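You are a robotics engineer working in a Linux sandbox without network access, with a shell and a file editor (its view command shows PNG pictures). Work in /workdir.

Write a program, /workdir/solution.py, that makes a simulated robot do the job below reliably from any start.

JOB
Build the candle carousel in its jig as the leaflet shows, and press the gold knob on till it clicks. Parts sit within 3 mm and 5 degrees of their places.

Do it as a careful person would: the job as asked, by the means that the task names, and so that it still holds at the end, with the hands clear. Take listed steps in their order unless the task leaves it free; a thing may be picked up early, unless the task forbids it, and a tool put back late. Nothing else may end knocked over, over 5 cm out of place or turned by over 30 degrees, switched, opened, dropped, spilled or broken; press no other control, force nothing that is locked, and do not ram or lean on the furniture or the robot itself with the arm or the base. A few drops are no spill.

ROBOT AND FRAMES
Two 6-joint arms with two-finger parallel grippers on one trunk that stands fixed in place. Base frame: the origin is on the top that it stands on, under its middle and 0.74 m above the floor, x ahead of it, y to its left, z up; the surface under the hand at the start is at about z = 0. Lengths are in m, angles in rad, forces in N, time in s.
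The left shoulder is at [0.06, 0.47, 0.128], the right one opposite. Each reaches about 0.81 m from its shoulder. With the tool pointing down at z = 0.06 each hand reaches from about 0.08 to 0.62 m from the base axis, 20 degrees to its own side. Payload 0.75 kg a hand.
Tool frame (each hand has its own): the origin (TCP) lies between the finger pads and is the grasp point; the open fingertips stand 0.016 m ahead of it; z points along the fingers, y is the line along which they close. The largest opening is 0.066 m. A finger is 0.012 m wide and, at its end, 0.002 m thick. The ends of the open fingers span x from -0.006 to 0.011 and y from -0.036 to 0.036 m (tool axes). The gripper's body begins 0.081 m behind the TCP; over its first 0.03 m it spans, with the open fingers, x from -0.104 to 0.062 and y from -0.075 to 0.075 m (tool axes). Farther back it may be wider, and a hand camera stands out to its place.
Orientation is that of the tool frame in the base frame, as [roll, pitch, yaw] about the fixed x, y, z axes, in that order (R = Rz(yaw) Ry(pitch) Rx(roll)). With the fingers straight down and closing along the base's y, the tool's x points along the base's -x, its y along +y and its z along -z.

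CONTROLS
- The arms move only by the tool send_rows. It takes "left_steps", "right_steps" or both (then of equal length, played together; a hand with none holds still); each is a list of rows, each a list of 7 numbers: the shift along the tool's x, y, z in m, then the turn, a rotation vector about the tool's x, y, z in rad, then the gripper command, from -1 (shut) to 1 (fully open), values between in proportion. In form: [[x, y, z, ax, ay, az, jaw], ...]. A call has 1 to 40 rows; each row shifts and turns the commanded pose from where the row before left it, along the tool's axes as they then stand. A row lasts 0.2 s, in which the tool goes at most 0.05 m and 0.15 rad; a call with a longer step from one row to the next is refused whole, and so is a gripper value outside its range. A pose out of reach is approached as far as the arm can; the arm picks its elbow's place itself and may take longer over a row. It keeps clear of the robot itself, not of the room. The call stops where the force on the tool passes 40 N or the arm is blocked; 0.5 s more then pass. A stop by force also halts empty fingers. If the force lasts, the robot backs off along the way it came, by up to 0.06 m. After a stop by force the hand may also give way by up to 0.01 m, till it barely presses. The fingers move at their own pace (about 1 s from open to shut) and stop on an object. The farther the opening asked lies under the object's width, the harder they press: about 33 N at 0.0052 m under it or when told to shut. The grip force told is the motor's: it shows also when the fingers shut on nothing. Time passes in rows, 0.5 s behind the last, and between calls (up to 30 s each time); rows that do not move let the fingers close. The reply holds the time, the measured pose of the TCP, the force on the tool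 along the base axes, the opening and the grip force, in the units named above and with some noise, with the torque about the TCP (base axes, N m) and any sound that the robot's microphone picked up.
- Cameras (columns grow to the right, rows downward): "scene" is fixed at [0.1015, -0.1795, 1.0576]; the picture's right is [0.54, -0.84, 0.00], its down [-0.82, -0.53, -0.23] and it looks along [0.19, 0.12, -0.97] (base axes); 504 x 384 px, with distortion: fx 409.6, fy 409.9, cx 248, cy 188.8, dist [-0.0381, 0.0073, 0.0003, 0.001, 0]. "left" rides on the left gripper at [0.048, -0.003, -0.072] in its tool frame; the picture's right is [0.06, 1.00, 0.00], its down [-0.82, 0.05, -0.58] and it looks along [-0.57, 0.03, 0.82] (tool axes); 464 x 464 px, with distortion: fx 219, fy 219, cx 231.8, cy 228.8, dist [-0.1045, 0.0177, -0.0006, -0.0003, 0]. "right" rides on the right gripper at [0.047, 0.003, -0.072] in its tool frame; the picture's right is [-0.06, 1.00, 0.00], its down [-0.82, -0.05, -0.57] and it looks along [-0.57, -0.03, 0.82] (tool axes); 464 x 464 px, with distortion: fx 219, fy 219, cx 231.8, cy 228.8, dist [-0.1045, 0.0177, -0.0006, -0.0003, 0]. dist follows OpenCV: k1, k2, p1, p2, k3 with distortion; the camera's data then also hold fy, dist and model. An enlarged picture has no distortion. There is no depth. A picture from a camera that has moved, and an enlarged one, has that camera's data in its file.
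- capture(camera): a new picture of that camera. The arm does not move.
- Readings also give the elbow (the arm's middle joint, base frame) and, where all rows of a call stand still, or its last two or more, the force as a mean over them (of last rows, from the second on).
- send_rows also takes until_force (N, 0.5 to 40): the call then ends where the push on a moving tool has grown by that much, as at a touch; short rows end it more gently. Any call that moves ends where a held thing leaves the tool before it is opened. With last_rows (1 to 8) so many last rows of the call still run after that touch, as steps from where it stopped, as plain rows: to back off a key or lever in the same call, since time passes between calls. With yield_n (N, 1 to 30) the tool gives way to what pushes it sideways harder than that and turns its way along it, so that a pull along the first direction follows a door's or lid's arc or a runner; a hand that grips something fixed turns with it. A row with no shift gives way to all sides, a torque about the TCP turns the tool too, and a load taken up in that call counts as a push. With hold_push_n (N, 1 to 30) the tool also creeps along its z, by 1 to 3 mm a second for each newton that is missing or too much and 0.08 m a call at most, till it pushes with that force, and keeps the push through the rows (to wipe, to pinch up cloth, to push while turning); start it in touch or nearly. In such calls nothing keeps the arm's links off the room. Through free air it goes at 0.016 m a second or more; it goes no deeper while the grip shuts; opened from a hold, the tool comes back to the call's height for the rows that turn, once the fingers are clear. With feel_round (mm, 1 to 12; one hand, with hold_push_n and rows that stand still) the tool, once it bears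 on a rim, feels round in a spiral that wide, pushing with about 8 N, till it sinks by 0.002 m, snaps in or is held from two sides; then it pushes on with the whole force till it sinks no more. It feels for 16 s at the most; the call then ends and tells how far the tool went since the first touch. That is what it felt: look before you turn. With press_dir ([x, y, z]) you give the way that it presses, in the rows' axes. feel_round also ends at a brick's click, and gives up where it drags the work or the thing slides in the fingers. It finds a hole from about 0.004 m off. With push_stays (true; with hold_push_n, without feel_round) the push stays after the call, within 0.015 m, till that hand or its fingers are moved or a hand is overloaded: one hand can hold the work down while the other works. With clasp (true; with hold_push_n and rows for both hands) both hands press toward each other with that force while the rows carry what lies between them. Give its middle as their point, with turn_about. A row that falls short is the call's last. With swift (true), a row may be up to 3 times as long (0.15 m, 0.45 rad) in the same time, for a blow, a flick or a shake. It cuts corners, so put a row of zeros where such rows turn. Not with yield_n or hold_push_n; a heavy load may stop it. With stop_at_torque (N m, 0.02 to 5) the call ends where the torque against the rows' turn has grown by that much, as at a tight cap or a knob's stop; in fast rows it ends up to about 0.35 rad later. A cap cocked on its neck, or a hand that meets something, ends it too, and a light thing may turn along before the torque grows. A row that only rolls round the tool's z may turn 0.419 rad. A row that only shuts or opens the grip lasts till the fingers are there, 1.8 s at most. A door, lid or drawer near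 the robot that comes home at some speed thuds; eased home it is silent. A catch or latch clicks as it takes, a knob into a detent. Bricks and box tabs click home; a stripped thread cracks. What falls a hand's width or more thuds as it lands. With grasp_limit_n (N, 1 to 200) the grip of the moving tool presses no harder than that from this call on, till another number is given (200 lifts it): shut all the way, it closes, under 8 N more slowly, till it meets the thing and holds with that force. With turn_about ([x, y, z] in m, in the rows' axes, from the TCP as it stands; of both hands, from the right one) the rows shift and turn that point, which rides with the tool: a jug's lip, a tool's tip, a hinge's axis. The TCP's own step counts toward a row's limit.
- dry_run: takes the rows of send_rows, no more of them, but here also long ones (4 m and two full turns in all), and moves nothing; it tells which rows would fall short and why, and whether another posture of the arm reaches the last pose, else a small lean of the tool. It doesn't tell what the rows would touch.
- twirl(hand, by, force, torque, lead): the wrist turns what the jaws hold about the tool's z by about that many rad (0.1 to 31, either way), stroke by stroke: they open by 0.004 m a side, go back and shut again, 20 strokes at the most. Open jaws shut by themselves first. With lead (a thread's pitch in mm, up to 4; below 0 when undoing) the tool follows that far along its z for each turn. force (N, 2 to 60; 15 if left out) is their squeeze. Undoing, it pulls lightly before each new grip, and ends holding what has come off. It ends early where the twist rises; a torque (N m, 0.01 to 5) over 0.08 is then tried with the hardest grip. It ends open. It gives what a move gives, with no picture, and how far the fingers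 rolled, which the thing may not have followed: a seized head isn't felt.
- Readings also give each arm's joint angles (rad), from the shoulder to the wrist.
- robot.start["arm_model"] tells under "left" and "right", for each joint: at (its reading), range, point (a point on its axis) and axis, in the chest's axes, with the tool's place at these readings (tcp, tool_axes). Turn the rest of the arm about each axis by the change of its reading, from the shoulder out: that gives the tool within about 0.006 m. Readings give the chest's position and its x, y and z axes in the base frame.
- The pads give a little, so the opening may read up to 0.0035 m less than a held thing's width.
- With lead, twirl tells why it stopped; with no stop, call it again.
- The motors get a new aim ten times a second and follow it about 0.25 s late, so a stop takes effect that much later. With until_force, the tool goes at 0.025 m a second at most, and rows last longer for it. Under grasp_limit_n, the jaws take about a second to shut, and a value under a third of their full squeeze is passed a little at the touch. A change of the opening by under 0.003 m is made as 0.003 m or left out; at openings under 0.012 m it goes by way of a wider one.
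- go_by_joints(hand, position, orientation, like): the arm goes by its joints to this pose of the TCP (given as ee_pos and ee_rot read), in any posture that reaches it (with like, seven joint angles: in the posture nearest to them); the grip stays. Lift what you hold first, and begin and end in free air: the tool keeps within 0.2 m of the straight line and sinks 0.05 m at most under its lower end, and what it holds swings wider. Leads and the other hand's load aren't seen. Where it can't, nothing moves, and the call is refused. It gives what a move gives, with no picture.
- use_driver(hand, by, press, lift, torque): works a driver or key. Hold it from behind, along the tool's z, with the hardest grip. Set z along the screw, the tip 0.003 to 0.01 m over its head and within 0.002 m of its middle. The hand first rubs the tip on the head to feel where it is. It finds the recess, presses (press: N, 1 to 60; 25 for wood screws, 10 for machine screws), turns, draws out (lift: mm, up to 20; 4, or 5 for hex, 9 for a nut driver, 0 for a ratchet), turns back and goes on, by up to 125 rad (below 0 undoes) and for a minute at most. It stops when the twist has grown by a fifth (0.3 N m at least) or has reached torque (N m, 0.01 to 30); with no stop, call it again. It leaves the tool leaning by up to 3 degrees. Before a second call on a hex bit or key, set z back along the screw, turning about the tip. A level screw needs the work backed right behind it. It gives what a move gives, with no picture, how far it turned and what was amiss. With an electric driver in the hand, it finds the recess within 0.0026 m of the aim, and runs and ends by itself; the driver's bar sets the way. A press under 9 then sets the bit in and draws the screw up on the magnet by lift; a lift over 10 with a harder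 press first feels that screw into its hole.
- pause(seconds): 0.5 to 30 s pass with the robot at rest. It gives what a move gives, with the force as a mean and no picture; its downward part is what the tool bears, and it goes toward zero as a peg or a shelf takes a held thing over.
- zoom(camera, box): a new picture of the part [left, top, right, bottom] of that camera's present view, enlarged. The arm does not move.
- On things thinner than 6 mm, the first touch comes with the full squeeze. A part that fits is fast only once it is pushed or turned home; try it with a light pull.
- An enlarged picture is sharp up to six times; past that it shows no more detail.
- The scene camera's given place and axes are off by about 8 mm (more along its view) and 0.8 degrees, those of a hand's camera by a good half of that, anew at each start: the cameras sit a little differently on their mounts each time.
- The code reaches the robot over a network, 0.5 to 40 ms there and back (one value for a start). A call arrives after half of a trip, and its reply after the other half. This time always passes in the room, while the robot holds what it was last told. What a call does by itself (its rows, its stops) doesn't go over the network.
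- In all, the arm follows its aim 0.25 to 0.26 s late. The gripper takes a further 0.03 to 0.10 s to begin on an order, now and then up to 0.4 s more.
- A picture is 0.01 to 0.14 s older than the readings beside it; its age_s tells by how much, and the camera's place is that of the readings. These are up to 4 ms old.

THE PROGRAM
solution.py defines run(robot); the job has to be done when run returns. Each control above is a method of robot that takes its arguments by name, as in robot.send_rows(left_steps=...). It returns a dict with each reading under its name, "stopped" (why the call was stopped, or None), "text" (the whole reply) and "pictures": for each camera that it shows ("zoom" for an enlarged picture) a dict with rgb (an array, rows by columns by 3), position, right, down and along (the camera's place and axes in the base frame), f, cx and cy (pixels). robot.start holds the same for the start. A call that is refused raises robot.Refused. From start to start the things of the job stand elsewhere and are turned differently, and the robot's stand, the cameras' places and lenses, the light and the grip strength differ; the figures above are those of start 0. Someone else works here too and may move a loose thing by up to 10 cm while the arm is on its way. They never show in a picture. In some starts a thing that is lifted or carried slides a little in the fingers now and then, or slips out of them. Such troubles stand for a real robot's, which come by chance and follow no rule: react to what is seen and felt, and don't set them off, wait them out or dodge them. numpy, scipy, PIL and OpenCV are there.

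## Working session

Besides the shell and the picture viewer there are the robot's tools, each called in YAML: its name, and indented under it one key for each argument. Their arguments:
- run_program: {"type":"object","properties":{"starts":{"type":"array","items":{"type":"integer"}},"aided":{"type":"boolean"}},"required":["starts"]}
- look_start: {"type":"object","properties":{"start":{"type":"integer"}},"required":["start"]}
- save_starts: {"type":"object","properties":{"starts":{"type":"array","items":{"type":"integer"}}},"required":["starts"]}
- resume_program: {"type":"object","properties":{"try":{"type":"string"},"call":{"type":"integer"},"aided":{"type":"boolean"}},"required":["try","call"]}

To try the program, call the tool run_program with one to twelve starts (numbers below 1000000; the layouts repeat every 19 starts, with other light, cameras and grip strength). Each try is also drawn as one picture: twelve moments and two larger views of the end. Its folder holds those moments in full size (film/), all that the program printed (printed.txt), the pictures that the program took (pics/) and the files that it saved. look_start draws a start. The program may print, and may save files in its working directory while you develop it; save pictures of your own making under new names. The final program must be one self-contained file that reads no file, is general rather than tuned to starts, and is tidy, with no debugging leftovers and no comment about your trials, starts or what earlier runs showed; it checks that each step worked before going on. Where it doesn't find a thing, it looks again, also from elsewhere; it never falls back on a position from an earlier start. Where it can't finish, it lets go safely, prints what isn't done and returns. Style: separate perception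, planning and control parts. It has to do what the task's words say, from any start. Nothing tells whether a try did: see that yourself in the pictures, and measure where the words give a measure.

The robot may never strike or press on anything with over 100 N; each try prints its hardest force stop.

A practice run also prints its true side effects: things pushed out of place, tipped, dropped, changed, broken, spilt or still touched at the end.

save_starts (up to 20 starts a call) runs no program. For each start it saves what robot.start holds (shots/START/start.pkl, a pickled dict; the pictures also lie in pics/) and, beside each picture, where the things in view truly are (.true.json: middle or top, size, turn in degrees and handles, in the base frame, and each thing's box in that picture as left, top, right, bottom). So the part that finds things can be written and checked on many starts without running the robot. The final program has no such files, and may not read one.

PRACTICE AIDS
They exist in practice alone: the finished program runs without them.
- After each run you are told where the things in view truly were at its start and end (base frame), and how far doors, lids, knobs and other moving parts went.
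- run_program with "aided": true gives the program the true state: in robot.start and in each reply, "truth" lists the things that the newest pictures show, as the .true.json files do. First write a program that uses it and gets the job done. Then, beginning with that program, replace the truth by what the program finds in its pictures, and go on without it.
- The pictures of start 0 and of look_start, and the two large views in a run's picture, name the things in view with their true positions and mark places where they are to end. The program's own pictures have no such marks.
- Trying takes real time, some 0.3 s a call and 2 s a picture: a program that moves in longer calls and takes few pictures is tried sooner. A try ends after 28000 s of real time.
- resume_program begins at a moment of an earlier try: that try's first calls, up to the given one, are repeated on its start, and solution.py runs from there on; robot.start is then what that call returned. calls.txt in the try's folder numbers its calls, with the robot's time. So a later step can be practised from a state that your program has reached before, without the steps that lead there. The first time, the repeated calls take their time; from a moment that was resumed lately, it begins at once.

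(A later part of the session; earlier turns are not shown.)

```bash
cd /workdir; cat src/d_wsearch.py src/e_arm.py src/f_plan.py
```

```text
# ======================================================================================
# Perception: searching the whole table
# ======================================================================================

SIGHT = 0.65    # how far a hand's camera is trusted to see
PITCH = 4 * MM
TOLD_APART = [PAINT[name] for name in ("wood", "green", "gold", "red", "white", "black")]


def grown(mask, reach):
    return cv2.dilate(mask.astype(np.uint8), np.ones((2 * reach + 1,) * 2, np.uint8)) > 0


def painted(view, bodies):
    """For each pixel, the paint of the bodies there; -1 where there is none of them."""
    pixels = np.stack(np.meshgrid(*(np.arange(0.5, side, 2) for side in view.size)), -1)
    paint, _, owner = cast(bodies, view.eye, view.rays(pixels.reshape(-1, 2)))[1:]
    return np.where(owner < 0, -1, paint).reshape(pixels.shape[:2]).repeat(2, 0).repeat(2, 1)


class Colours:
    """Sorts the pixels of a view into bare table and the paints of the kit."""

    def __init__(self, view):
        looks, seen = on_table(view, 0.0, 2 * PITCH)[1:]
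        looks = looks[seen & (looks[..., 0] > SHADE * 3.8) & (looks[..., 2] > 0.15)]
        looks = view.looks(0.8) + (LOOKS[0] - np.median(looks, 0) if len(looks) else 0)
        off = looks[..., None, :] - LOOKS[TOLD_APART]
        off[..., 0] -= np.clip(off[..., 0], -0.8 * SHADE, 0.2 * SHADE)
        self.view, self.free = view, ~grown(painted(view, view.riders) >= 0, 5)
        self.bare = ((norm((looks - LOOKS[0])[..., 1:]) < 0.13) & (looks[..., 0] > -0.5 * SHADE)
                     & ~grown(norm(view.slopes(1.5)[1:-1, 1:-1]) > 0.012, 2))
        self.paint = np.array(TOLD_APART)[norm(off).argmin(-1)]
        self.paint[self.bare | (self.paint == PAINT["wood"]) & (looks[..., 0] > -0.15 * SHADE)] = -1

    def explain(self, bodies):
        """Strikes out the pixels that known bodies account for."""
        expected = painted(self.view, bodies)
        expected[expected == PAINT["walnut"]] = PAINT["wood"]
        for paint in TOLD_APART:
            self.paint[grown(expected == paint, 2) & (self.paint == paint)] = -1

    def through(self, image, places):
        """What an image of this view holds where the places are seen, and whether they are."""
        pixels, depth = self.view.project(places)
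        seen = self.view.inside(pixels) & (depth > 0.05) & (norm(places - self.view.eye) < SIGHT)
        seen &= sample(self.free.astype(np.float32), pixels) > 0.5
        return sample(image.astype(np.float32), pixels) * seen, seen


def attitudes_of(kind, leans, levels):
    """A kind's poses at the origin with the given leans and lowest points, turned in steps that move its marks little."""
    for lean in leans:
        period = 2 * np.pi if lean else kind.period
        spread = np.ptp(apply(kind.tipped(lean), kind.marks)[:, :2], axis=0).max() / 2
        for yaw in np.linspace(-period / 2, period / 2, int(period * spread / (1.5 * PITCH)) + 1, endpoint=False):
            yield from (standing(0, 0, level, yaw) @ kind.tipped(lean) for level in levels)


def sightings(colours, kind, attitudes, fixed):
    """Poses over the table, with their scores, in which the views show the kind's marks in their
    paints. A view that shows bare table through a mark speaks against the pose."""
    @functools.cache
    def votes(paint, level):
        places = table_grid(PITCH, level * PITCH)
        tally, seen = np.sum([each.through(1.0 * (each.paint == paint) - each.bare, places) for each in colours], 0)
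        return tally / (seen + 1.5) - (depth_outside(fixed.planes, places) < 2 * PITCH)

    found, grid = [], table_grid(PITCH)
    for attitude in attitudes:
        points = np.rint(apply(attitude, kind.marks) / PITCH).astype(int)
        score = np.mean([cv2.warpAffine(votes(paint, z), np.float32([[1, 0, -x], [0, 1, -y]]), grid.shape[1::-1])
                         for paint, (x, y, z) in zip(kind.paints, points)], 0)
        peak = (score > 0.15) & (score >= cv2.dilate(score, np.ones((5, 5))))
        found.append((frames(attitude[:3, :3], attitude[:3, 3] + grid[peak]), score[peak]))
    return [np.concatenate(column) for column in zip(*found)]


def nearest(views, part):
    """The views that have a part in them, the nearest first."""
    sights = {view: view.project(part.middle) for view in views}
    return [view for view, (pixel, depth) in sorted(sights.items(), key=lambda item: item[1][1])
            if 0.05 < depth < SIGHT and view.inside(pixel, -0.5 * part.kind.size / depth * view.focal[0])]


def setting(part, things):
    """What hides a part or lies behind it: the other things, a fan's blades, and the rack that it may stand in."""
    others = [thing for thing in things if thing is not part]
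    others += [Body(BLADES, thing.pose) for thing in others if thing.kind is FAN]
    return others + [Body(COLLAR, standing(*part.pose[:2, 3]))] * bool(part.kind in (CANDLE, PILLAR) and part.upright)


def examine(views, kind, pose, things, reach):
    """A part of that kind, fitted to the nearest views from a pose that may be off by the reach."""
    part = Part(kind, pose)
    views = nearest(views, part)[:14]
    for yaws in ([0], np.arange(-60, 60, 10) * DEG) if kind is TURNTABLE else ([0],):
        span = np.arange(-(reach // (2 * MM)), reach // (2 * MM) + 1) * 2 * MM
        poses = np.array([[standing(x, y) @ part.pose @ standing(0, 0, 0, yaw) for x in span for y in span] for yaw in yaws])
        scores = [likelihoods(views[:8], Part(kind, each[len(each) // 2]), each, setting(part, things), 1.5, most=100)
                  for each in poses]
        part.pose, reach = poses.reshape(-1, 4, 4)[np.argmax(scores)], 3 * MM
    lenses = {view.lens: view.lens.pose for view in views}
    doubts = {part: resting_doubt(part), **dict.fromkeys(lenses, doubt(0.8, 0.12))}
    traces = fit(views, setting(part, things), doubts, (8, 6, 4, 3))
    if kind in KIT:
        part.support -= 0.7 * sum(trace.lopsidedness() for trace in traces) / (part.showing + 3)
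    for lens, given in lenses.items():
        lens.pose = given
    return part
# ======================================================================================
# Planning: the arms
# ======================================================================================

SHOULDERS = {"left": np.array([0.06, 0.47, 0.128]), "right": np.array([0.06, -0.47, 0.128])}
UPPER_ARM, ELBOW_KINK = np.hypot(0.3, 0.05955), np.arctan2(0.3, 0.05955)
FOREARM, WRIST_TO_TCP = 0.3, 0.1997
TOOL_AXES = np.array([[0.0, 0, 1], [0, 1, 0], [-1, 0, 0]])
# Well inside the joints' ranges, and away from the stretched elbow and the straight wrist.
LOWEST = np.array([-2.0, -1.45, 0.38, -2.4, 0.3, -2.75])
HIGHEST = np.array([2.0, 1.1, 2.75, 2.4, 2.02, 2.75])


def slack(joints):
    """How far the nearest joint is from the end of its working range; negative beyond it."""
    return np.minimum(joints - LOWEST, HIGHEST - joints).min(-1)


def tool_at(place, heading, tilt):
    """Tool poses whose fingers lean from straight down by the tilt, toward the heading."""
    return frames(about(2, heading) @ about(1, np.pi / 2 - np.asarray(tilt)) @ TOOL_AXES, place)


def weight_torques(joints):
    """Roughly what the arm's own weight asks of each joint, in N m."""
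    _, shoulder, elbow, roll, pitch, _ = np.moveaxis(np.asarray(joints), -1, 0)
    slope = np.pi / 2 - shoulder - elbow
    level, steep = np.cos(slope), np.sin(slope)
    at_elbow = 2.9 * level + 0.53 * (level * np.cos(pitch) + steep * np.cos(roll) * np.sin(pitch))
    return np.stack([0 * slope, at_elbow + 5.5 * np.cos(ELBOW_KINK - shoulder), at_elbow,
                     -0.53 * level * np.sin(roll) * np.sin(pitch),
                     0.53 * (level * np.cos(roll) * np.cos(pitch) + steep * np.sin(pitch)), 0 * slope], -1)


class Arm:
    """How one arm stands, given the readings of its joints. The errors are the joints' offsets
    and the shift and turn of the arm on its stand and of the camera on its mount."""

    DOUBT = np.r_[np.array([1.5, 1, 1, 3, 2.5, 3]) * DEG, doubt((4, 4, 1.5), (0.5, 0.5, 0.1)), doubt((4, 4, 8), 0.5)]

    def __init__(self, side, given_mount=None):
        self.side, self.given_mount = side, frame() if given_mount is None else given_mount
        self.assume(np.zeros(18))

    def assume(self, errors):
        self.errors, self.offsets = errors, errors[:6]
        self.root = nudged(frame(pos=SHOULDERS[self.side]), errors[6:12])
        self.mount = self.given_mount @ nudged(frame(), errors[12:])

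    def links(self, joints):
        """The frames of forearm and tool, for one set of joint angles or many."""
        q = np.moveaxis(joints + self.offsets, -1, 0)
        waist = about(2, q[0])
        elbow = UPPER_ARM * (waist @ about(1, q[1] - ELBOW_KINK))[..., 0]
        fore = waist @ about(1, q[1] + q[2] - np.pi / 2)
        tool = fore @ about(0, q[3]) @ about(1, q[4]) @ about(0, q[5]) @ TOOL_AXES
        tcp = elbow + FOREARM * fore[..., 0] + WRIST_TO_TCP * tool[..., 2]
        return self.root @ frames(fore, elbow), self.root @ frames(tool, tcp)

    def kink(self, joints):
        """The corner of the upper arm, which sticks out behind the elbow."""
        q = np.moveaxis(joints + self.offsets, -1, 0)
        return apply(self.root, UPPER_ARM * np.sin(ELBOW_KINK) * (about(2, q[0]) @ about(1, q[1]))[..., 2])

    def tool(self, joints):
        return self.links(joints)[1]

    def lens(self, joints):
        return self.tool(joints) @ self.mount

    def joints(self, tool):
        """Joint angles for tool poses; the elbow is left stretched where one is out of reach."""
        tool = inverse(self.root) @ tool
        wrist = tool[..., :3, 3] - WRIST_TO_TCP * tool[..., :3, 2]
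        out, up, span = norm(wrist[..., :2]), wrist[..., 2], norm(wrist)
        waist = np.arctan2(wrist[..., 1], wrist[..., 0])
        rise = np.arctan2(up, out) + np.arccos(np.clip((UPPER_ARM ** 2 + span ** 2 - FOREARM ** 2)
                                                       / (2 * UPPER_ARM * span), -1, 1))
        slope = np.arctan2(up - UPPER_ARM * np.sin(rise), out - UPPER_ARM * np.cos(rise))
        rest = about(1, slope) @ about(2, -waist) @ tool[..., :3, :3] @ TOOL_AXES.T
        return np.stack([waist, ELBOW_KINK - rise, np.pi / 2 - slope - ELBOW_KINK + rise,
                         np.arctan2(rest[..., 1, 0], -rest[..., 2, 0]), np.arccos(np.clip(rest[..., 0, 0], -1, 1)),
                         np.arctan2(rest[..., 0, 1], rest[..., 0, 2])], -1) - self.offsets

    def slopes(self, joints, point):
        """How a point that rides with the tool moves for a radian of each joint (3 by 6)."""
        local = np.r_[apply(inverse(self.tool(joints)), point), 1]
        return ((self.tool(joints + 1e-5 * np.eye(6)) @ local)[:, :3] - point).T / 1e-5

    def straight(self, start, goal, step):
        """Joint angles along the straight line between two tool poses."""
        twist = twist_between(start, goal)
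        count = int(max(norm(twist[:3]), 0.2 * norm(twist[3:])) / step) + 1
        return self.joints(np.array([nudged(start, twist * k / count) for k in range(1, count + 1)]))

    def parked(self):
        outward = -np.sign(SHOULDERS[self.side][1]) * 8 * DEG
        return self.joints(tool_at(SHOULDERS[self.side] + about(2, outward) @ (0.27, 0, 0.17), outward, 15 * DEG))


class Calibration:
    """Finds the arms' errors and the place of the base from what the hand cameras saw."""

    def __init__(self, arms):
        self.arms = arms
        self.place = np.zeros(3)
        self.base_sights = {side: [] for side in arms}
        self.finger_sights = {side: [] for side in arms}

    @property
    def base(self):
        return standing(self.place[0], self.place[1], 0.0, self.place[2])

    @staticmethod
    def sight(lens, other, least):
        """A fitted lens as seen from another frame, with a matrix that weighs departures from it."""
        axes = np.kron(np.eye(2), other[:3, :3])
        spread = axes.T @ lens.spread @ axes + np.diag(least ** 2)
        return inverse(other) @ lens.pose, np.linalg.inv(np.linalg.cholesky(spread))

    def saw_base(self, side, read, lens, base):
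        self.base_sights[side].append((read, *self.sight(lens, base, doubt(0.3, 0.07))))

    def saw_fingers(self, side, lens, tool):
        self.finger_sights[side].append(self.sight(lens, tool, doubt(0.2, 0.08)))

    def misfit(self, values):
        self.place = values[:3]
        rows = []
        for (side, arm), errors in zip(self.arms.items(), values[3:].reshape(len(self.arms), -1)):
            arm.assume(errors)
            rows.append(errors / arm.DOUBT)
            if self.base_sights[side]:
                read, seen, weights = map(np.array, zip(*self.base_sights[side]))
                twists = twist_between(seen, inverse(self.base) @ arm.lens(read))
                rows.append(np.einsum("nij,nj->ni", weights, twists).ravel())
            rows += [weights @ twist_between(seen, arm.mount) for seen, weights in self.finger_sights[side]]
        return np.concatenate(rows)

    def solve(self):
        values = np.concatenate([self.place] + [arm.errors for arm in self.arms.values()])
        for _ in range(4):
            misfit = self.misfit(values)
            slopes = np.array([self.misfit(values + step) - misfit for step in 1e-6 * np.eye(len(values))]).T / 1e-6
            trust = 1 / np.sqrt(1 + np.abs(misfit) / 3)
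            step = np.linalg.lstsq(slopes * trust[:, None], -misfit * trust, rcond=None)[0]
            values = values + step
            if np.abs(step).max() < 5e-4:
                break
        return self.misfit(values)
# ======================================================================================
# Planning: clearances, paths and viewpoints
# ======================================================================================

LEVERS = np.array([0.55, 0.55, 0.45, 0.2, 0.25, 0.12])    # metres that the hand goes for a radian
TRAVEL_GAP = 0.02                                         # kept from known things on the way
FAR = 0.06                                                # larger gaps aren't told apart
DICE = np.random.default_rng(0)


def depth_outside(planes, points):
    """For points (..., 3), about how far they are from the nearest of the blocks."""
    flat = np.pad(points.reshape(-1, 3), ((0, 0), (0, 1)), constant_values=1).astype(np.float32)
    heights = planes.transpose(1, 0, 2).reshape(-1, 4).astype(np.float32) @ flat.T
    return heights.reshape(6, len(planes), -1).max(0).min(0).reshape(points.shape[:-1])


def gaps(bulk, poses, fixed):
    """For each pose of a bulk made of blocks: its gap to the fixed bulk, and to the table."""
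    points = bulk.balls[:, :3] @ np.swapaxes(poses[:, :3, :3], 1, 2) + poses[:, None, :3, 3]
    low, high = points.min((0, 1)) - FAR, points.max((0, 1)) + FAR
    gap = np.full(len(poses), FAR)
    balls = fixed.balls[((fixed.balls[:, :3] > low) & (fixed.balls[:, :3] < high)).all(1)]
    if len(balls):
        local = (balls[:, :3] - poses[:, None, :3, 3]) @ poses[:, :3, :3]
        gap = np.minimum(gap, (depth_outside(bulk.planes, local) - balls[:, 3]).min(1))
    nearest = np.where(fixed.planes[..., :3] > 0, low, high)
    planes = fixed.planes[((fixed.planes[..., :3] * nearest).sum(-1) + fixed.planes[..., 3] < 0).all(1)]
    if len(planes):
        gap = np.minimum(gap, depth_outside(planes, points).min(1))
    return np.c_[gap, points[..., 2].min(1)]


def clear_stretch(start, end, clear):
    """Postures in small steps from the start toward the end, as far as they are clear; and
    whether that is all the way."""
    steps = np.linspace(start, end, int(norm((end - start) * LEVERS) / 0.007) + 2)[1:]
    for first in range(0, len(steps), 16):
        good = clear(steps[first:first + 16])
        if not good.all():
            return steps[:first + good.argmin()], False
    return steps, True


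def join(ends, targets, clear):
    """Grows a tree from each end, in turn toward a target and toward the other tree, till they
    meet. Gives the postures from the first end to the second, or None."""
    ways = [[[end]] for end in ends]

    def grow(tree, target):
        way = tree[norm((np.array([way[-1] for way in tree]) - target) * LEVERS).argmin()]
        steps, whole = clear_stretch(way[-1], target, clear)
        for step in [*steps[1:-1:3], *steps[-1:]] if whole else steps[1:-1:3]:
            way = way + [step]
            tree.append(way)
        return way, whole

    for count, target in enumerate(targets):
        own = grow(ways[count % 2], target)[0]
        other, met = grow(ways[1 - count % 2], own[-1])
        if met:
            return (own + other[-2::-1])[::-1 if count % 2 else 1]
    return None


def corners_of(way, clear):
    """Cuts a way short wherever that is clear."""
    corners, here = [way[0]], 0
    while here < len(way) - 1:
        ahead = np.unique(np.linspace(here + 1, len(way) - 1, 14).astype(int))[::-1]
        here = next((k for k in ahead[:-1] if clear_stretch(way[here], way[k], clear)[1]), here + 1)
        corners.append(way[here])
    return corners


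class Room:
    """Tells how clear one arm, with its hand and what that holds, is of everything else. Paths
    keep above the floor, a height that no loose thing reaches."""

    def __init__(self, arm, hand, things, floor):
        self.arm, self.hand, self.things, self.floor = arm, hand, things, floor
        self.with_turret = Bulk.of([(things, frame()), (TURRET, arm.root)])

    def gaps(self, joints):
        out = []
        for start in range(0, len(joints), 24):
            fore, tool = self.arm.links(joints[start:start + 24])
            out.append(np.minimum(gaps(self.hand, tool, self.with_turret), gaps(FOREARM_BULK, fore, self.things)))
        out = np.vstack(out + [np.zeros((0, 2))])
        out[:, 0] = np.minimum(out[:, 0], (SIDE_BOUND - 42) * MM - np.abs(self.arm.kink(joints)[:, 1]))
        return out

    def route(self, start, goal):
        """Corners of a clear path in joint space, or None. The margins grow from what the two
        ends have to the full travelling margins; more slowly, if there is no other way."""
        ends = np.array([start, goal])
        end_gaps = self.gaps(ends) - 2 * MM
        for share, count in ((1, 150), (0.6, 250), (0.3, 500)):
            least = np.minimum(end_gaps, np.maximum(share * end_gaps, 3 * MM))

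            def clear(joints):
                away = norm((joints[:, None] - ends) * LEVERS)[..., None]
                needed = np.minimum((least + away * share * (0.1, 0.35)).min(1), (TRAVEL_GAP, self.floor))
                return (self.gaps(joints) >= needed).all(1)

            way = join(ends, [goal, *self.detours(start, goal, count)], clear)
            if way is not None:
                return np.array(corners_of(way, clear))
        return None

    def detours(self, start, goal, count):
        """Random postures above, behind and beside the direct way and its two ends."""
        share = np.clip(DICE.uniform(-0.5, 1.5, (count, 1)), 0, 1)
        tools = self.arm.tool(start + share * (goal - start))
        inward = unit((self.arm.root[:3, 3] - tools[:, :3, 3]) * (1, 1, 0))
        shift = DICE.uniform(0, 0.25, share.shape) * UP + DICE.uniform(-0.03, 0.2, share.shape) * inward
        size = DICE.uniform(0.2, 1, share.shape)
        tools[:, :3, 3] += shift * size
        joints = self.arm.joints(tools) + DICE.normal(0, 1, (count, 6)) * size * (0.2, 0.05, 0.05, 0.1, 0.15, 0.2)
        return np.clip(joints, LOWEST, HIGHEST)


def viewpoints(arm, target, distances, slopes, count=1500):
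    """Random reachable postures whose camera sees the target, or one of many, clear of the fingers,
    from within the given ranges of distance and of the angle at which it looks down."""
    bearing, slope = DICE.uniform(-np.pi, np.pi, count), DICE.uniform(*slopes, count) * DEG
    sight = np.c_[np.cos(slope) * np.cos(bearing), np.cos(slope) * np.sin(bearing), -np.sin(slope)]
    eyes = DICE.choice(np.atleast_2d(target), count) - sight * DICE.uniform(*distances, (count, 1))
    tools = tool_at(eyes, bearing + DICE.uniform(-20, 20, count) * DEG, DICE.uniform(62, 85, count) * DEG - slope)
    tools[:, :3, 3] -= tools[:, :3, :3] @ arm.mount[:3, 3]
    joints = arm.joints(tools)
    return joints[(slack(joints) > 0.05) & (np.maximum(tools[:, 0, 3], eyes[:, 0]) < 0.58)]
```

```bash
cd /workdir; cat src/f_seats.py
```

```text
# ======================================================================================
# Planning: grips and seats
# ======================================================================================

HEADINGS = np.arange(0, 360, 7.5) * DEG
APPROACH = 45 * MM       # the hand comes and goes by this much along its fingers
ENTRY_SLACK = 9 * MM     # room beside each finger on the way in
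EXIT_SLACK = 4 * MM      # and on the way out
LEAST_GAP = 4 * MM

Move = collections.namedtuple("Move", "hand part tool merit seat")


class Seat:
    """Where a part belongs: on its carrier, or midway between two. On its way down it passes
    gates, each given as its height over the seat and the play there (mm); the first is the mouth."""

    def __init__(self, carriers, place, gates):
        self.carriers, self.place, self.gates = carriers, np.array(place) * MM, np.array(gates) * MM
        self.mouth = self.gates[0, 0]

    @property
    def pose(self):
        points = [apply(carrier.pose, self.place) for carrier in self.carriers]
        if len(points) == 1:
            return frame(self.carriers[0].pose[:3, :3], points[0])
        span = points[1] - points[0]
        return standing(*np.mean(points, 0), np.arctan2(span[1], span[0]))

    @property
    def up(self):
        return self.pose[:3, 2]

    def pose_for(self, kind, pose, height=0.0):
        """The nearest to a part's pose that is in line with the seat at this height over it."""
        seat = self.pose
        if kind is BAR:
            rot = seat[:3, :3] @ about(2, np.pi * (seat[:3, 0] @ pose[:3, 0] < 0))
        else:
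            rot = swing(pose[:3, 2], seat[:3, 2]) @ pose[:3, :3]
        return frame(rot, seat[:3, 3] + height * self.up)

    def offset(self, part):
        """How far the part's foot is beside where it belongs, and how high above it."""
        wanted = self.pose_for(part.kind, part.pose)
        local = apply(inverse(wanted) @ part.pose, part.kind.feet) - part.kind.feet
        return norm(local[:, :2]).max(), local[:, 2].max()

    def holds(self, part, lax=1):
        beside, above = self.offset(part)
        lean = lean_of(inverse(self.pose) @ part.pose)
        return beside < 2.5 * MM * lax and abs(above) < 2 * MM * lax and lean < 3.5 * DEG * lax

    def engages(self, part):
        """Whether the part is in or on the seat, if not yet home."""
        beside, above = self.offset(part)
        return beside < 4 * MM and -6 * MM < above < self.mouth and lean_of(part.pose) < 20 * DEG


class Spot(Seat):
    """A free place on the table, where a part can be set down for a new grip."""

    up = UP

    def __init__(self, pose):
        super().__init__([Body([], pose)], (0, 0, 0), [(6, 4)])


def leaflet_steps(bench):
    """Each step as a kind of part and its seats, made once the steps before it are done."""
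    base = bench.base
    yield TURNTABLE, [Seat([base], (0, 0, WASHER_TOP), [(PIN_TOP - WASHER_TOP, 1.0)])]
    turntable, = bench.seated(TURNTABLE)
    yield SNOWMAN, [Seat([turntable], (*at, DISC_TOP), [(RING_RIM - DISC_TOP, 0.5)]) for at in RING_PLACES]
    yield CANDLE, [Seat([base], (*at, CUP_FLOOR), [(CUP_RIM - CUP_FLOOR, 0.4)]) for at in CUP_PLACES]
    yield PILLAR, [Seat([base], (*at, BASE_TOP - PILLAR_FOOT), [(PILLAR_FOOT, 0.5)]) for at in PILLAR_PLACES]
    above_pillars = WASHER_TOP - (BASE_TOP - PILLAR_FOOT + PILLAR_HEAD)
    yield BAR, [Seat(bench.seated(PILLAR), (0, 0, PILLAR_HEAD),
                     [(above_pillars + SPINDLE_TOP, 1.5), (above_pillars + SHAFT_TOP, 0.7), (PILLAR_TOP - PILLAR_HEAD, 0.8)])]
    yield FAN, [Seat([turntable], (0, 0, SHAFT_TOP), [(SPINDLE_TOP - SHAFT_TOP, 0.8)])]
    yield KNOB, [Seat([turntable], (0, 0, SHAFT_TOP + HUB_TOP), [(SPINDLE_TOP - SHAFT_TOP - HUB_TOP, 0.8)])]


def next_step(bench):
    """The first kind of part that has empty seats, and those seats; or None."""
    for kind, seats in leaflet_steps(bench):
        taken = [part.seat.pose[:3, 3] for part in bench.seated(kind)]
        empty = [seat for seat in seats if all(norm(seat.pose[:3, 3] - place) > 0.01 for place in taken)]
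        if empty:
            return kind, empty
    return None


def backed(tools, distance):
    return tools @ frames(np.eye(3), -np.multiply.outer(distance, UP))


def raised(tools, height):
    return frames(np.eye(3), np.multiply.outer(height, UP)) @ tools


@functools.cache
def grips_on(kind):
    """Tool poses in the frame of a part that they grip, each with how much it is liked. A part
    that has fallen over is gripped more squarely, and so that the fingertips clear the table."""
    shifts = (0, -25 * MM, 25 * MM) if kind is BAR else (0,)
    grips = [(tool_at((shift, 0, height), 0.0, tilt), -0.3 * rank - 0.6 * level - 20 * abs(shift))
             for rank, tilt in enumerate(kind.tilts) for level, height in enumerate(kind.heights) for shift in shifts]
    for tilt in np.array([55, 62, 70, 80, 95, 110]) * DEG if kind.lying else ():
        short = max(11.5 * MM - apply(kind.tipped(kind.lying), kind.heights[0] * UP)[2], 0)
        grips.append((backed(tool_at(kind.heights[0] * UP, 0.0, tilt), short), -1 - tilt))
    return [(tool @ frame(pos=-PAD), liking) for tool, liking in grips]


def turns_of(kind):
    """The turns about its axis under which a part is gripped and seated alike."""
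    return frames(about(2, np.array([0, np.pi]) if kind is BAR else HEADINGS), 0)


def lift_of(kind):
    """How high a part is lifted straight up: clear of a rack, a seat or low neighbours."""
    return 30 * MM if kind in (PILLAR, TURNTABLE) else 45 * MM


def ease(joints):
    """How well an arm makes fine moves in these postures: best with the elbow bent, the
    forearm sloping down and the wrist not rolled."""
    droop = joints[:, 1] + joints[:, 2] - np.pi / 2
    return (np.minimum(joints[:, 2] - 1, 0) / 0.3 + np.clip(droop - 0.25, -0.3, 0) / 0.25
            - np.abs(joints[:, 3:]) @ (0.4, 0, 0.1))


def hover_of(kind):
    """How high over its seat's mouth a part waits; a long one may hang lower than it was gripped."""
    return np.clip(kind.height - min(kind.heights) + 3 * MM, 22 * MM, 45 * MM)


class Planner:
    """Chooses which hand takes which part to which seat, and with what grip."""

    def __init__(self, bench, least_gap=LEAST_GAP, least_slack=0.03, whim=0.0):
        """The whim is how much chance has a say, so that a plan that failed isn't made again."""
        self.bench, self.least_gap, self.least_slack, self.whim = bench, least_gap, least_slack, whim

    def room(self, hand, kind, beside, without=()):
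        bulk = hand_bulk(round(min(kind.width + 2 * beside, FULL_OPENING) / MM))
        return self.bench.room(hand, bulk, without, other_arm=False)

    def easiest(self, room, stages):
        """The merit and the first stage of the alternative that does best at its worst stage
        (tool poses by stage and alternative). Room to spare and an easy posture count."""
        joints = room.arm.joints(np.array(stages))
        spare = slack(joints).min(0)
        gap = np.where(spare > self.least_slack, FAR, -1.0)
        for stage in joints:
            able = gap > self.least_gap
            beside, below = room.gaps(stage[able]).T
            gap[able] = np.minimum(gap[able], np.where(below > MM, beside, 0))
        merit = (np.minimum(gap, 0.016) / 0.008 + np.minimum(spare, 0.25) / 0.2 + ease(joints[0])
                 + DICE.normal(0, self.whim, len(gap)))
        merit[gap <= self.least_gap] = -np.inf
        return merit.max(), stages[0][merit.argmax()]

    def picking(self, room, part, grip):
        tools = part.pose @ turns_of(part.kind) @ grip
        return self.easiest(room, [tools, backed(tools, APPROACH), raised(tools, 70 * MM), raised(tools, 35 * MM),
                                   backed(tools, APPROACH / 2), raised(backed(tools, APPROACH), 25 * MM)])

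    def placing(self, room, kind, seat, grip):
        tools = seat.pose @ turns_of(kind) @ grip
        return self.easiest(room, [tools, raised(tools, seat.mouth / 2), raised(tools, seat.mouth + hover_of(kind)),
                                   backed(tools, APPROACH / 2), backed(tools, APPROACH)])

    def ways_to_pick(self, parts, keys):
        """For each key (hand, number of the grip) that works: its merit, part and tool pose."""
        kind, ways = parts[0].kind, {}
        for hand, part in itertools.product(self.bench.hands, parts):
            room = self.room(hand, kind, ENTRY_SLACK, [part])
            for number, (grip, liking) in enumerate(grips_on(kind)):
                if (hand, number) in keys:
                    merit, tool = self.picking(room, part, grip)
                    if merit + liking > ways.get((hand, number), [-np.inf])[0]:
                        ways[hand, number] = merit + liking, part, tool
        return ways

    def ways_to_place(self, kind, seats, keys, without=()):
        """For each key that works: its merit and seat."""
        ways = {}
        for hand in self.bench.hands:
            room = self.room(hand, kind, EXIT_SLACK, without)
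            for seat, (number, (grip, _)) in itertools.product(seats, enumerate(grips_on(kind))):
                if (hand, number) in keys:
                    merit = self.placing(room, kind, seat, grip)[0]
                    if merit > ways.get((hand, number), [-np.inf])[0]:
                        ways[hand, number] = merit, seat
        return ways

    def keys(self, kind):
        return list(itertools.product(self.bench.hands, range(len(grips_on(kind)))))

    def move(self, kind, seats):
        """The next move: straight to the hardest of the seats, while there is most room; or
        else to a spot from where a seat can be reached. What has fallen on the base goes first."""
        parts = self.bench.loose(kind)
        if not parts:
            raise Trouble(f"a {kind.name} is nowhere to be seen")
        strays = [part for part in parts if norm((part.middle - self.bench.base.point(0))[:2]) < 0.105][:1]
        seats = [seat for seat in seats if strays and seat.engages(strays[0])] or seats
        picks = self.ways_to_pick(strays or parts, self.keys(kind))
        moves = [self.best(picks, self.ways_to_place(kind, [seat], picks, strays)) for seat in seats]
        move = (min(filter(None, moves), key=lambda move: move.merit, default=None)
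                or self.relay(kind, picks, self.ways_to_place(kind, seats, self.keys(kind), strays), self))
        if not move:
            raise Trouble(f"no hand can take a {kind.name} to its place")
        return move

    @staticmethod
    def best(picks, placings):
        both = [key for key in picks if key in placings]
        if not both:
            return None
        key = max(both, key=lambda key: picks[key][0] + placings[key][0])
        return Move(key[0], *picks[key][1:], *placings[key])

    def relay(self, kind, picks, placings, later):
        """A move to the spot that best suits both the first grip and the second, which the
        later planner judges; or None. The part is stood up if that can be done."""
        for lean in sorted({0, kind.lying}) if picks and placings else ():
            found = []
            for spot in later.bench.free_spots(kind, lean)[:100]:
                down = self.ways_to_place(kind, [spot], picks)
                onward = down and later.ways_to_pick([Part(kind, spot.pose)], placings)
                if onward:
                    found.append((min(max(way[0] for way in ways.values()) for ways in (onward, down)), down))
                if len(found) >= 6:
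                    break
            if found:
                return self.best(picks, max(found, key=lambda pair: pair[0])[1])
        return None

    def move_aside(self, kind):
        """If the carousel, as it grows, would hem this kind's part in: a move to a better spot."""
        future, parts, keys = copy.copy(self.bench), self.bench.loose(kind), self.keys(kind)
        if not parts or next_step(future)[0] is kind:
            return None
        while (step := next_step(future))[0] is not kind:
            future.things = ([thing for thing in future.things if thing.seat or thing.kind is not step[0]]
                             + [Part(step[0], seat.pose, seat) for seat in step[1]])
        later = Planner(future, 15 * MM)
        if later.ways_to_pick(parts, keys):
            return None
        return self.relay(kind, self.ways_to_pick(parts, keys), Planner(future).ways_to_place(kind, step[1], keys), later)
```

```bash
cd /workdir; cat src/g_hand.py src/h_bench.py
```

```text
# ======================================================================================
# Control
# ======================================================================================

FULL_OPENING = 66 * MM
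COMPLIANCE = np.array([3, 2.85, 3.2, 6, 7, 7]) * 1e-3    # of the joints, in rad for a N m


class Trouble(Exception):
    """A step didn't go as meant."""


def pose_in(reply, side):
    return frame(Rotation.from_euler("xyz", reply[side + "_ee_rot"]).as_matrix(), reply[side + "_ee_pos"])


def lens_in(picture):
    axes = np.c_[picture["right"], picture["down"], picture["along"]]
    return frame(Rotation.from_matrix(axes).as_matrix(), picture["position"])


class Link:
    """The robot, with its latest readings."""

    def __init__(self, robot):
        self.robot, self.reply, self.heard = robot, robot.start, ""

    def call(self, name, **arguments):
        try:
            reply = getattr(self.robot, name)(**arguments)
        except self.robot.Refused as refusal:
            raise Trouble(f"{name} was refused: {refusal}") from refusal
        self.heard += str(reply.get("heard") or "")
        if "left_ee_pos" in reply:
            self.reply = reply
        return reply

    def snapped(self):
        return "snap" in self.heard or "click" in self.heard

    def picture(self, camera, box=None):
        reply = self.call("capture", camera=camera) if box is None else self.call("zoom", camera=camera, box=box)
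        return next(iter(reply["pictures"].values()))


class Hand:
    """Moves one arm by its joint angles. A joint hangs off its command by its load and trails
    it by its friction; both are allowed for, and what is left over is learnt on the way."""

    def __init__(self, link, side):
        self.link, self.side = link, side
        self.as_read = Arm(side)
        self.arm = Arm(side, inverse(pose_in(link.reply, side)) @ lens_in(link.reply["pictures"][side]))
        self.aim, self.aim_known = pose_in(link.reply, side), False
        self.asked_opening = FULL_OPENING
        self.learnt = np.zeros((2, 6))
        self.held, self.in_hand = None, None

    @property
    def joints(self):
        return self.as_read.joints(pose_in(self.link.reply, self.side))

    @property
    def command(self):
        return self.as_read.joints(self.aim)

    @property
    def tool(self):
        return self.arm.tool(self.joints)

    @property
    def opening(self):
        return self.link.reply[self.side + "_grip_width"]

    @property
    def force(self):
        return np.array(self.link.reply[self.side + "_ft_force"])

    @property
    def empty(self):
        return self.opening < 1.5 * MM

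    def play(self, joints, way):
        """By how much the joints' readings lie above their commands when they go that way (+1, -1, 0)."""
        torque = weight_torques(joints)
        friction = np.array([3.3, 3.5, 8.5, 3.5, 4, 3]) + np.abs(torque) * (0, 1.7, 0, 0, 0, 0)
        usual = torque * COMPLIANCE - way * friction * 1e-3
        return usual + self.learnt[0] + way * self.learnt[1]

    def send(self, commands, **options):
        """Plays commanded joint angles, one set a row. The robot takes rows to 0.1 mm and
        1 mrad, so each row makes up for what the one before lost."""
        rows = []
        for pose in self.as_read.tool(np.array(commands)):
            twist = twist_between(self.aim, pose)
            for left in range(int(max(norm(twist[:3]) / 0.048, norm(twist[3:]) / 0.145)) + 1, 0, -1):
                step = twist_between(frame(), inverse(self.aim) @ pose) / left
                shift, spin = step[:3].round(4), step[3:].round(3)
                self.aim = self.aim @ frame(turn(spin), shift)
                rows.append(np.r_[shift, spin, min(2 * self.asked_opening / FULL_OPENING - 1, 1)].tolist())
        for start in range(0, len(rows), 40):
            reply = self.link.call("send_rows", **{self.side + "_steps": rows[start:start + 40]}, **options)
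            if reply["stopped"]:
                self.aim, self.aim_known = self.as_read.tool(self.joints - self.play(self.joints, 0)), False
                raise Trouble(f"the {self.side} arm was stopped: {reply['stopped']}")

    def follow(self, path, learn=False):
        """Goes through joint angles, one set a row."""
        path = np.vstack([self.joints, path])
        ways = np.clip(np.diff(path, axis=0) / 0.0003, -1, 1)
        self.send(path[1:] - self.play(path[1:], ways))
        if learn:
            sure = (np.abs(ways[-1]) == 1) & (ways[-1] * (path[-1] - path[max(-4, -len(path))]) > 0.006)
            self.learnt += 0.15 * sure * np.clip(self.joints - path[-1], -0.008, 0.008) * (np.ones(6), ways[-1])

    def travel(self, corners):
        """Goes along a path in joint space, slowing down at each corner."""
        path = []
        for start, end in zip(corners, corners[1:]):
            tools = self.arm.tool(np.linspace(start, end, 21))
            twists = twist_between(tools[:-1], tools[1:])
            count = int(20 * max(norm(twists[:, :3]).max() / 0.028, norm(twists[:, 3:]).max() / 0.095)) + 3
            pace = np.minimum(np.minimum(np.arange(count) + 0.7, np.arange(count)[::-1] + 0.4), 1.8)
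            path += list(start + np.outer(pace.cumsum() / pace.sum(), end - start))
        self.follow(path, learn=True)

    def line(self, goal, step=0.01, learn=False):
        path = self.arm.straight(self.tool, goal, step)
        if slack(path).min() < -0.12:
            raise Trouble(f"the {self.side} arm doesn't reach")
        self.follow(path, learn)

    def relax(self):
        """Takes the load off the joints, so that friction alone holds them where they are."""
        self.send([self.joints - self.play(self.joints, 0)])

    def jump(self, joints):
        """Goes by the robot's own joint motion, which also makes the commanded pose known."""
        pose = self.as_read.tool(joints - self.play(joints, 0))
        place, angles = pose[:3, 3].round(4), Rotation.from_matrix(pose[:3, :3]).as_euler("xyz").round(3)
        self.link.call("go_by_joints", hand=self.side, position=place.tolist(), orientation=angles.tolist(),
                       like=list(self.link.reply[self.side + "_joint angles"]))
        self.aim, self.aim_known = frame(Rotation.from_euler("xyz", angles).as_matrix(), place), True

    def grip(self, opening):
        self.asked_opening = opening
        self.send([self.command])

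    def view(self, lens, around=None, radius=None):
        """A picture; if a place is given, an enlarged one that shows the radius around it."""
        box = None
        if around is not None:
            wide = View(self.link.robot.start["pictures"][self.side], lens)
            middle, depth = wide.project(around)
            half = np.clip(radius / max(depth, 0.02) * wide.focal[0], wide.size[0] / 12 + 1, wide.size[0] / 2 - 1)
            middle = np.clip(middle, half, wide.size - half)
            box = [int(value) for value in np.r_[middle - half, middle + half]]
        return View(self.link.picture(self.side, box), lens, [self.fingers()])

    def holds(self):
        """Whether the hand still has what it took; the fingers are given time to shut on nothing."""
        if self.held:
            with contextlib.suppress(Trouble):
                self.grip(0.0)
                self.send([self.command] * 3)
            if self.empty:
                self.held = None
        return self.held is not None

    def shows(self, joints, points):
        """For postures and points: whether the camera has the point in sight, clear of the open fingers."""
        view, tools = View(self.link.robot.start["pictures"][self.side], Body([], self.arm.mount)), self.arm.tool(joints)
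        hidden = grown(painted(view, [Body(fingers(FULL_OPENING / MM) + PALM, frame())]) >= 0, 4)
        pixels, depth = view.project((points - tools[:, None, :3, 3]) @ tools[:, :3, :3])
        return view.inside(pixels, 25) & (depth > 0) & (sample(hidden.astype(np.float32), pixels) == 0)

    def lens(self):
        return Body([], self.arm.lens(self.joints))

    def fingers(self):
        return Body(fingers(round(self.opening / MM * 4) / 4), self.tool)

    def bodies(self):
        """What the arm hides from other cameras."""
        fore, tool = self.arm.links(self.joints)
        return [self.fingers(), Body(PALM, tool), Body([FOREARM_BLOCK], fore)]

    def bulk(self, opening=None):
        """The hand with what it holds, in the tool frame."""
        pieces = [(hand_bulk(round((opening or self.opening) / MM)), np.eye(4))]
        return Bulk.of(pieces + ([(self.held.kind.load, self.in_hand)] if self.held else []))


class Approach:
    """Brings a tool to goals along one direction. After the same run-up every joint trails its
    command alike, so what one run missed by is made up for in the next."""

    def __init__(self, hand, goal, run_up):
        self.hand, self.along, end = hand, unit(run_up), hand.arm.joints(goal)
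        back = hand.arm.joints(shifted(goal, run_up)) - end
        self.way = np.where(back > 0, -1, 1)
        self.back = -self.way * np.maximum(np.abs(back), 0.005)
        self.trail, self.runs, self.unloaded, self.beyond = hand.play(end, self.way), 0, hand.force, 0.0

    def run(self, goal):
        """Goes to the start of the run-up, and from there to the goal; tells whether it got there."""
        hand, end, self.beyond = self.hand, self.hand.arm.joints(goal), 0.0
        if slack(end) < -0.15:
            raise Trouble(f"the {hand.side} arm doesn't reach")
        lead = hand.arm.straight(hand.tool, hand.arm.tool(end + self.back), 8 * MM)
        lead -= self.trail + hand.play(end, -self.way) - hand.play(end, self.way)
        hand.send([*lead, lead[-1], *(end + np.outer(np.linspace(1, 0, 6), self.back) - self.trail)])
        if self.runs and self.short_of(goal) > 3.5 * MM and self.load() > 4:
            return False
        self.runs, self.unloaded = self.runs + 1, hand.force
        self.trail += (hand.joints - hand.command - self.trail) * max(1 / self.runs, 0.5)
        return True

    def short_of(self, goal):
        return (self.hand.tool[:3, 3] - goal[:3, 3]) @ self.along

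    def load(self):
        """How much harder than at the end of the last free run the tool is pushed back."""
        return (self.hand.force - self.unloaded) @ self.along

    def go_on(self, goal):
        """Goes farther the same way, a stretch at a time, till the tool is at the goal or meets something."""
        hand = self.hand
        path = hand.arm.straight(*(shifted(pose, -self.beyond * self.along) for pose in (hand.tool, goal)), 2.5 * MM)
        for first in range(0, len(path), 4):
            hand.send(path[first:first + 4] - self.trail)
            if self.load() > 6 and self.short_of(hand.arm.tool(path[first:first + 4][-1])) > self.beyond + 1.5 * MM:
                return
        for _ in range(3):
            if self.short_of(goal) < 0.6 * MM or self.load() > 3.5:
                break
            self.beyond = min(self.beyond + min(self.short_of(goal), 2.5 * MM), 7.5 * MM)
            hand.send([hand.arm.joints(shifted(goal, -self.beyond * self.along)) - self.trail] * 2)

    def push(self, goal, newtons):
        """Strains the joints so that they push that much harder, and steers the pads back
        toward the line that runs through the goal."""
        hand, pad = self.hand, apply(self.hand.tool, PAD)
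        aside = apply(goal, PAD) - pad
        aside -= (aside @ self.along) * self.along
        step = newtons * COMPLIANCE * (-self.along @ hand.arm.slopes(hand.joints, pad))
        step += hand.arm.joints(shifted(hand.tool, 0.7 * aside / max(norm(aside) / (2 * MM), 1))) - hand.joints
        hand.send(hand.command + np.outer((0.5, 1, 1), step))

    def miss(self, goal, points):
        """How far, across the approach, points of the tool frame are from where the goal has them."""
        return norm(np.cross(apply(self.hand.tool, points) - apply(goal, points), self.along)).max()

    def settle(self, goal, points, tolerance, tries=5):
        """Repeats the run till the points are near enough; stops if the way is barred or the grip changes."""
        opening = self.hand.opening
        for _ in range(tries):
            if not self.run(goal) or abs(self.hand.opening - opening) > MM or self.miss(goal, points) < tolerance:
                break
# ======================================================================================
# The bench: what stands where, and how the hands get about and look at it
# ======================================================================================

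LENS_DOUBT = doubt(1.2, 0.3)
MIDDLE = np.array([0.33, 0.0, 0.0])
BASE_CORNERS = np.array([(x, y, BASE_TOP) for x, y in CUP_PLACES]) * MM


class Bench:
    def __init__(self, robot):
        self.link = Link(robot)
        self.hands = [Hand(self.link, side) for side in SHOULDERS]
        self.calibration = Calibration({hand.side: hand.arm for hand in self.hands})
        self.base, self.things, self.calibrated, self.surveyed = None, [Part(FAR_END, frame())], False, False
        self.clearing = None    # for the table's grid: how far around each place the table was seen bare

    def other(self, hand):
        return self.hands[hand is self.hands[0]]

    def all(self, kind):
        return [thing for thing in self.things if thing.kind is kind]

    def seated(self, kind):
        return [part for part in self.all(kind) if part.seat]

    def parts(self):
        return [thing for thing in self.things if thing.kind in KIT]

    def loose(self, kind):
        return [part for part in self.all(kind) if not part.seat]

    def reseat(self):
        """Lets the snowmen follow the turntable, which spins freely."""
        for part in self.seated(SNOWMAN):
            part.pose = part.seat.pose_for(SNOWMAN, part.pose)

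    def fixtures(self):
        """The room taken up by what doesn't move."""
        return Bulk.of([(POLE, frame()), *((TURRET, hand.arm.root) for hand in self.hands),
                        *((thing.kind.bulk, thing.pose) for thing in self.all(LEAFLET))])

    def room(self, hand, bulk=None, without=(), other_arm=True):
        """The room for one hand, among all things but those left out."""
        other = self.other(hand)
        pieces = [(BOUNDS, frame()), (POLE, frame()), (TURRET, other.arm.root)]
        pieces += [(thing.kind.bulk, thing.pose) for thing in self.things if thing not in (*without, hand.held)]
        if other_arm:
            fore, tool = other.arm.links(other.joints)
            pieces += [(other.bulk(), tool), (FOREARM_BULK, fore)]
        tall = not self.surveyed or any(part is not hand.held for part in self.loose(TURNTABLE))
        return Room(hand.arm, bulk or hand.bulk(), Bulk.of(pieces), 0.205 if tall else 0.085)

    def route(self, hand, joints):
        """A clear path for a hand as things stand; or None."""
        if not hand.aim_known:
            hand.jump(hand.joints)
        room = self.room(hand)
        alone = self.room(hand, other_arm=False).gaps(joints[None])[0, 0]
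        return room.route(hand.joints, joints) if room.gaps(joints[None])[0, 0] >= min(alone, 0.03) else None

    def go(self, hand, joints):
        """Takes a hand to a posture by a clear path; the other hand makes way if it has to."""
        if norm((joints - hand.joints) * LEVERS) < 0.01:
            return
        corners, other = self.route(hand, joints), self.other(hand)
        if corners is None and norm((other.joints - other.arm.parked()) * LEVERS) > 0.03:
            self.park(other)
            corners = self.route(hand, joints)
        if corners is None:
            raise Trouble(f"no clear way for the {hand.side} arm")
        hand.travel(corners)

    def park(self, hand):
        if norm((hand.joints - hand.arm.parked()) * LEVERS) > 0.03:
            corners = self.route(hand, hand.arm.parked())
            if corners is None:
                raise Trouble(f"no clear way back for the {hand.side} arm")
            hand.travel(corners)

    def view(self, hand, lens, around=None, radius=None):
        view = hand.view(lens, around, radius)
        view.riders += self.other(hand).bodies()
        return view

    def viewpoints(self, hand, target, distances, slopes, merit, gap=0.025):
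        """Clear postures for a look at the target, those with the most merit first."""
        joints = viewpoints(hand.arm, target, distances, slopes)
        room = self.room(hand, other_arm=self.other(hand).held is not None)
        joints = joints[(room.gaps(joints) > (gap, room.floor - 0.02)).all(1)]
        return joints[np.argsort(-merit(joints))] if len(joints) else joints

    def visibility(self, hand, joints, points):
        """For postures and points: whether the hand's camera shows the point with nothing known in the way."""
        scene = [thing for thing in self.things if not any(thing is each.held for each in self.hands)]
        if self.other(hand).held:
            scene += self.other(hand).bodies()
        seen, eyes = hand.shows(joints, points), hand.arm.lens(joints)[:, :3, 3]
        for point, column in zip(points, seen.T):
            if column.any():
                column[column] = cast(scene, point, unit(eyes[column] - point))[0] > norm(eyes[column] - point)
        return seen

    def free_spots(self, kind, lean):
        """Bare places on the table with room for a part that leans so, those between the two arms first."""
        places = np.c_[DICE.uniform(0.14, 0.52, 900), DICE.uniform(-0.4, 0.4, 900), np.zeros(900)]
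        poses = frames(about(2, DICE.uniform(-np.pi, np.pi, 900)), places) @ kind.tipped(lean)
        poses = poses[gaps(kind.load, poses, self.room(self.hands[0], other_arm=False).with_turret)[:, 0] > 0.025]
        outline = kind.load.balls[:, :3] @ np.swapaxes(poses[:, :3, :3], 1, 2) + poses[:, None, :3, 3]
        poses = poses[sample(self.clearing, (outline[..., :2] - np.min(TABLE, 1)) / PITCH).min(1) > 8 * MM]
        return [Spot(pose) for pose in poses[np.argsort(norm(poses[:, :3, 3] - (0.25, 0, 0)))]]

    def wake(self):
        """Lifts the hands from wherever they stand and parks them."""
        for hand in self.hands:
            inward = unit((SHOULDERS[hand.side] - hand.tool[:3, 3]) * (1, 1, 0))
            hand.send(hand.arm.straight(hand.tool, shifted(hand.tool, 0.07 * (UP + inward)), 0.02))
            hand.jump(hand.arm.parked())

    def meet_base(self, hand):
        """Looks for the base with a hand whose errors aren't known yet."""
        self.calibration.base_sights[hand.side] = []
        aims = [MIDDLE + (0, y, 0) for y in (0, -0.25, 0.25)] + [MIDDLE - (0.15, 0, 0)] * 2
        for aim in [self.base.point(0)] + aims if self.base else aims:
            for _ in range(4):
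                self.go(hand, self.fresh_viewpoint(hand, aim, (0.33, 0.45), (45, 75)))
                view = self.view(hand, hand.lens())
                if (aim := green_patch(view)) is None:
                    break
                base = fit_base(view, aim)
                if base.support > 0.55 and hand.shows(hand.joints[None], apply(base.pose, BASE_CORNERS)).all():
                    if self.base is None:
                        self.base = Part(BASE, base.pose)
                        self.things.append(self.base)
                        self.calibration.place = np.r_[base.pose[:2, 3], yaw_of(base.pose)]
                    apart = yaw_of(self.base.pose) - yaw_of(base.pose)
                    base.pose = base.pose @ standing(0, 0, 0, apart - wrap(apart, np.pi / 2))
                    return self.learn(hand, view.lens, base)
        raise Trouble("the base wasn't found")

    def fresh_viewpoint(self, hand, target, distances, slopes):
        """A viewpoint for a base at the target, in a posture unlike those that it was seen from."""
        known = np.array([sight[0] for sight in self.calibration.base_sights[hand.side]] + [hand.joints])

        def merit(joints):
            novelty = norm((joints[:, None] - known) * (1, 1, 1, 0.8, 1, 0.5)).min(1)
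            return (np.minimum(novelty, 0.9) - 3 * norm(hand.arm.tool(joints)[:, :3, 3] - target)
                    + 0.8 * hand.shows(joints, target + 1.3 * BASE_CORNERS).mean(1))

        for more in (0, 0.15, 0.3):
            for joints in self.viewpoints(hand, target, (distances[0], distances[1] + more),
                                          (slopes[0] - 60 * more, slopes[1]), merit):
                return joints
        raise Trouble(f"the {hand.side} hand finds no viewpoint")

    def learn(self, hand, lens, base):
        self.calibration.saw_base(hand.side, hand.joints, lens, base.pose)
        self.calibration.solve()
        self.base.pose = self.calibration.base

    def study_fingers(self, hand, wide):
        """Finds how the camera sits on the hand from where it shows the fingertips."""
        grip, lens = hand.fingers(), hand.lens()
        wide.lens, wide.riders = lens, []
        doubts = {lens: doubt(6, 0.6)}
        fit([wide], [grip], doubts, (24, 18, 12, 8, 5), [grip])
        close = hand.view(lens, apply(grip.pose, (0, 0, 0.008)), hand.opening / 2 + 0.02)
        close.riders = []
        fit([wide, close], [grip], doubts, (6, 4, 3, 2), [grip])
        if grip.support > 0.55:
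            self.calibration.saw_fingers(hand.side, lens, grip.pose)

    def study_base(self, hand):
        """Looks at the base from a new posture. Tells how much better it would fit the pictures
        turned by a quarter, which moves only the holes for the pillars."""
        self.go(hand, self.fresh_viewpoint(hand, self.base.point(0), (0.28, 0.42), (35, 88)))
        lens = hand.lens()
        views = [self.view(hand, lens)]
        fit(views, self.things, {lens: doubt(8, 2)}, (16, 10, 6, 4), [self.base])
        views.append(self.view(hand, lens, self.base.point(0.02), 0.125))
        fit(views, self.things, {lens: doubt(8, 2)}, (5, 3, 2, 2), [self.base])
        poses = [self.base.pose @ standing(0, 0, 0, yaw) for yaw in (0, np.pi / 2)]
        as_is, turned = (likelihoods(views, Part(BASE, pose), pose[None], [], 1.0, most=2000)[0] for pose in poses)
        if self.base.support > 0.55:
            self.learn(hand, lens, self.base)
        elif len(self.calibration.base_sights[hand.side]) < 3:
            self.meet_base(hand)
            return 0.0
        if len(self.calibration.finger_sights[hand.side]) < 3:
            self.study_fingers(hand, views[0])
        return turned - as_is

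    def calibrate(self):
        """Has each hand look at the base, and at its own fingers, in several postures."""
        for_turning = 0.0
        self.wake()
        for hand in self.hands:
            self.meet_base(hand)
            for opening in (0.066, 0.02, 0.04) * 6:
                hand.asked_opening = opening if len(self.calibration.finger_sights[hand.side]) < 3 else FULL_OPENING
                for_turning += self.study_base(hand)
                if len(self.calibration.base_sights[hand.side]) >= 7:
                    break
            else:
                raise Trouble(f"the {hand.side} hand's camera doesn't show the base well")
            hand.asked_opening = FULL_OPENING
            self.park(hand)
        self.calibration.solve()
        self.base.pose = self.calibration.base @ standing(0, 0, 0, np.pi / 2 * (for_turning > 0))
        self.calibrated = True
```

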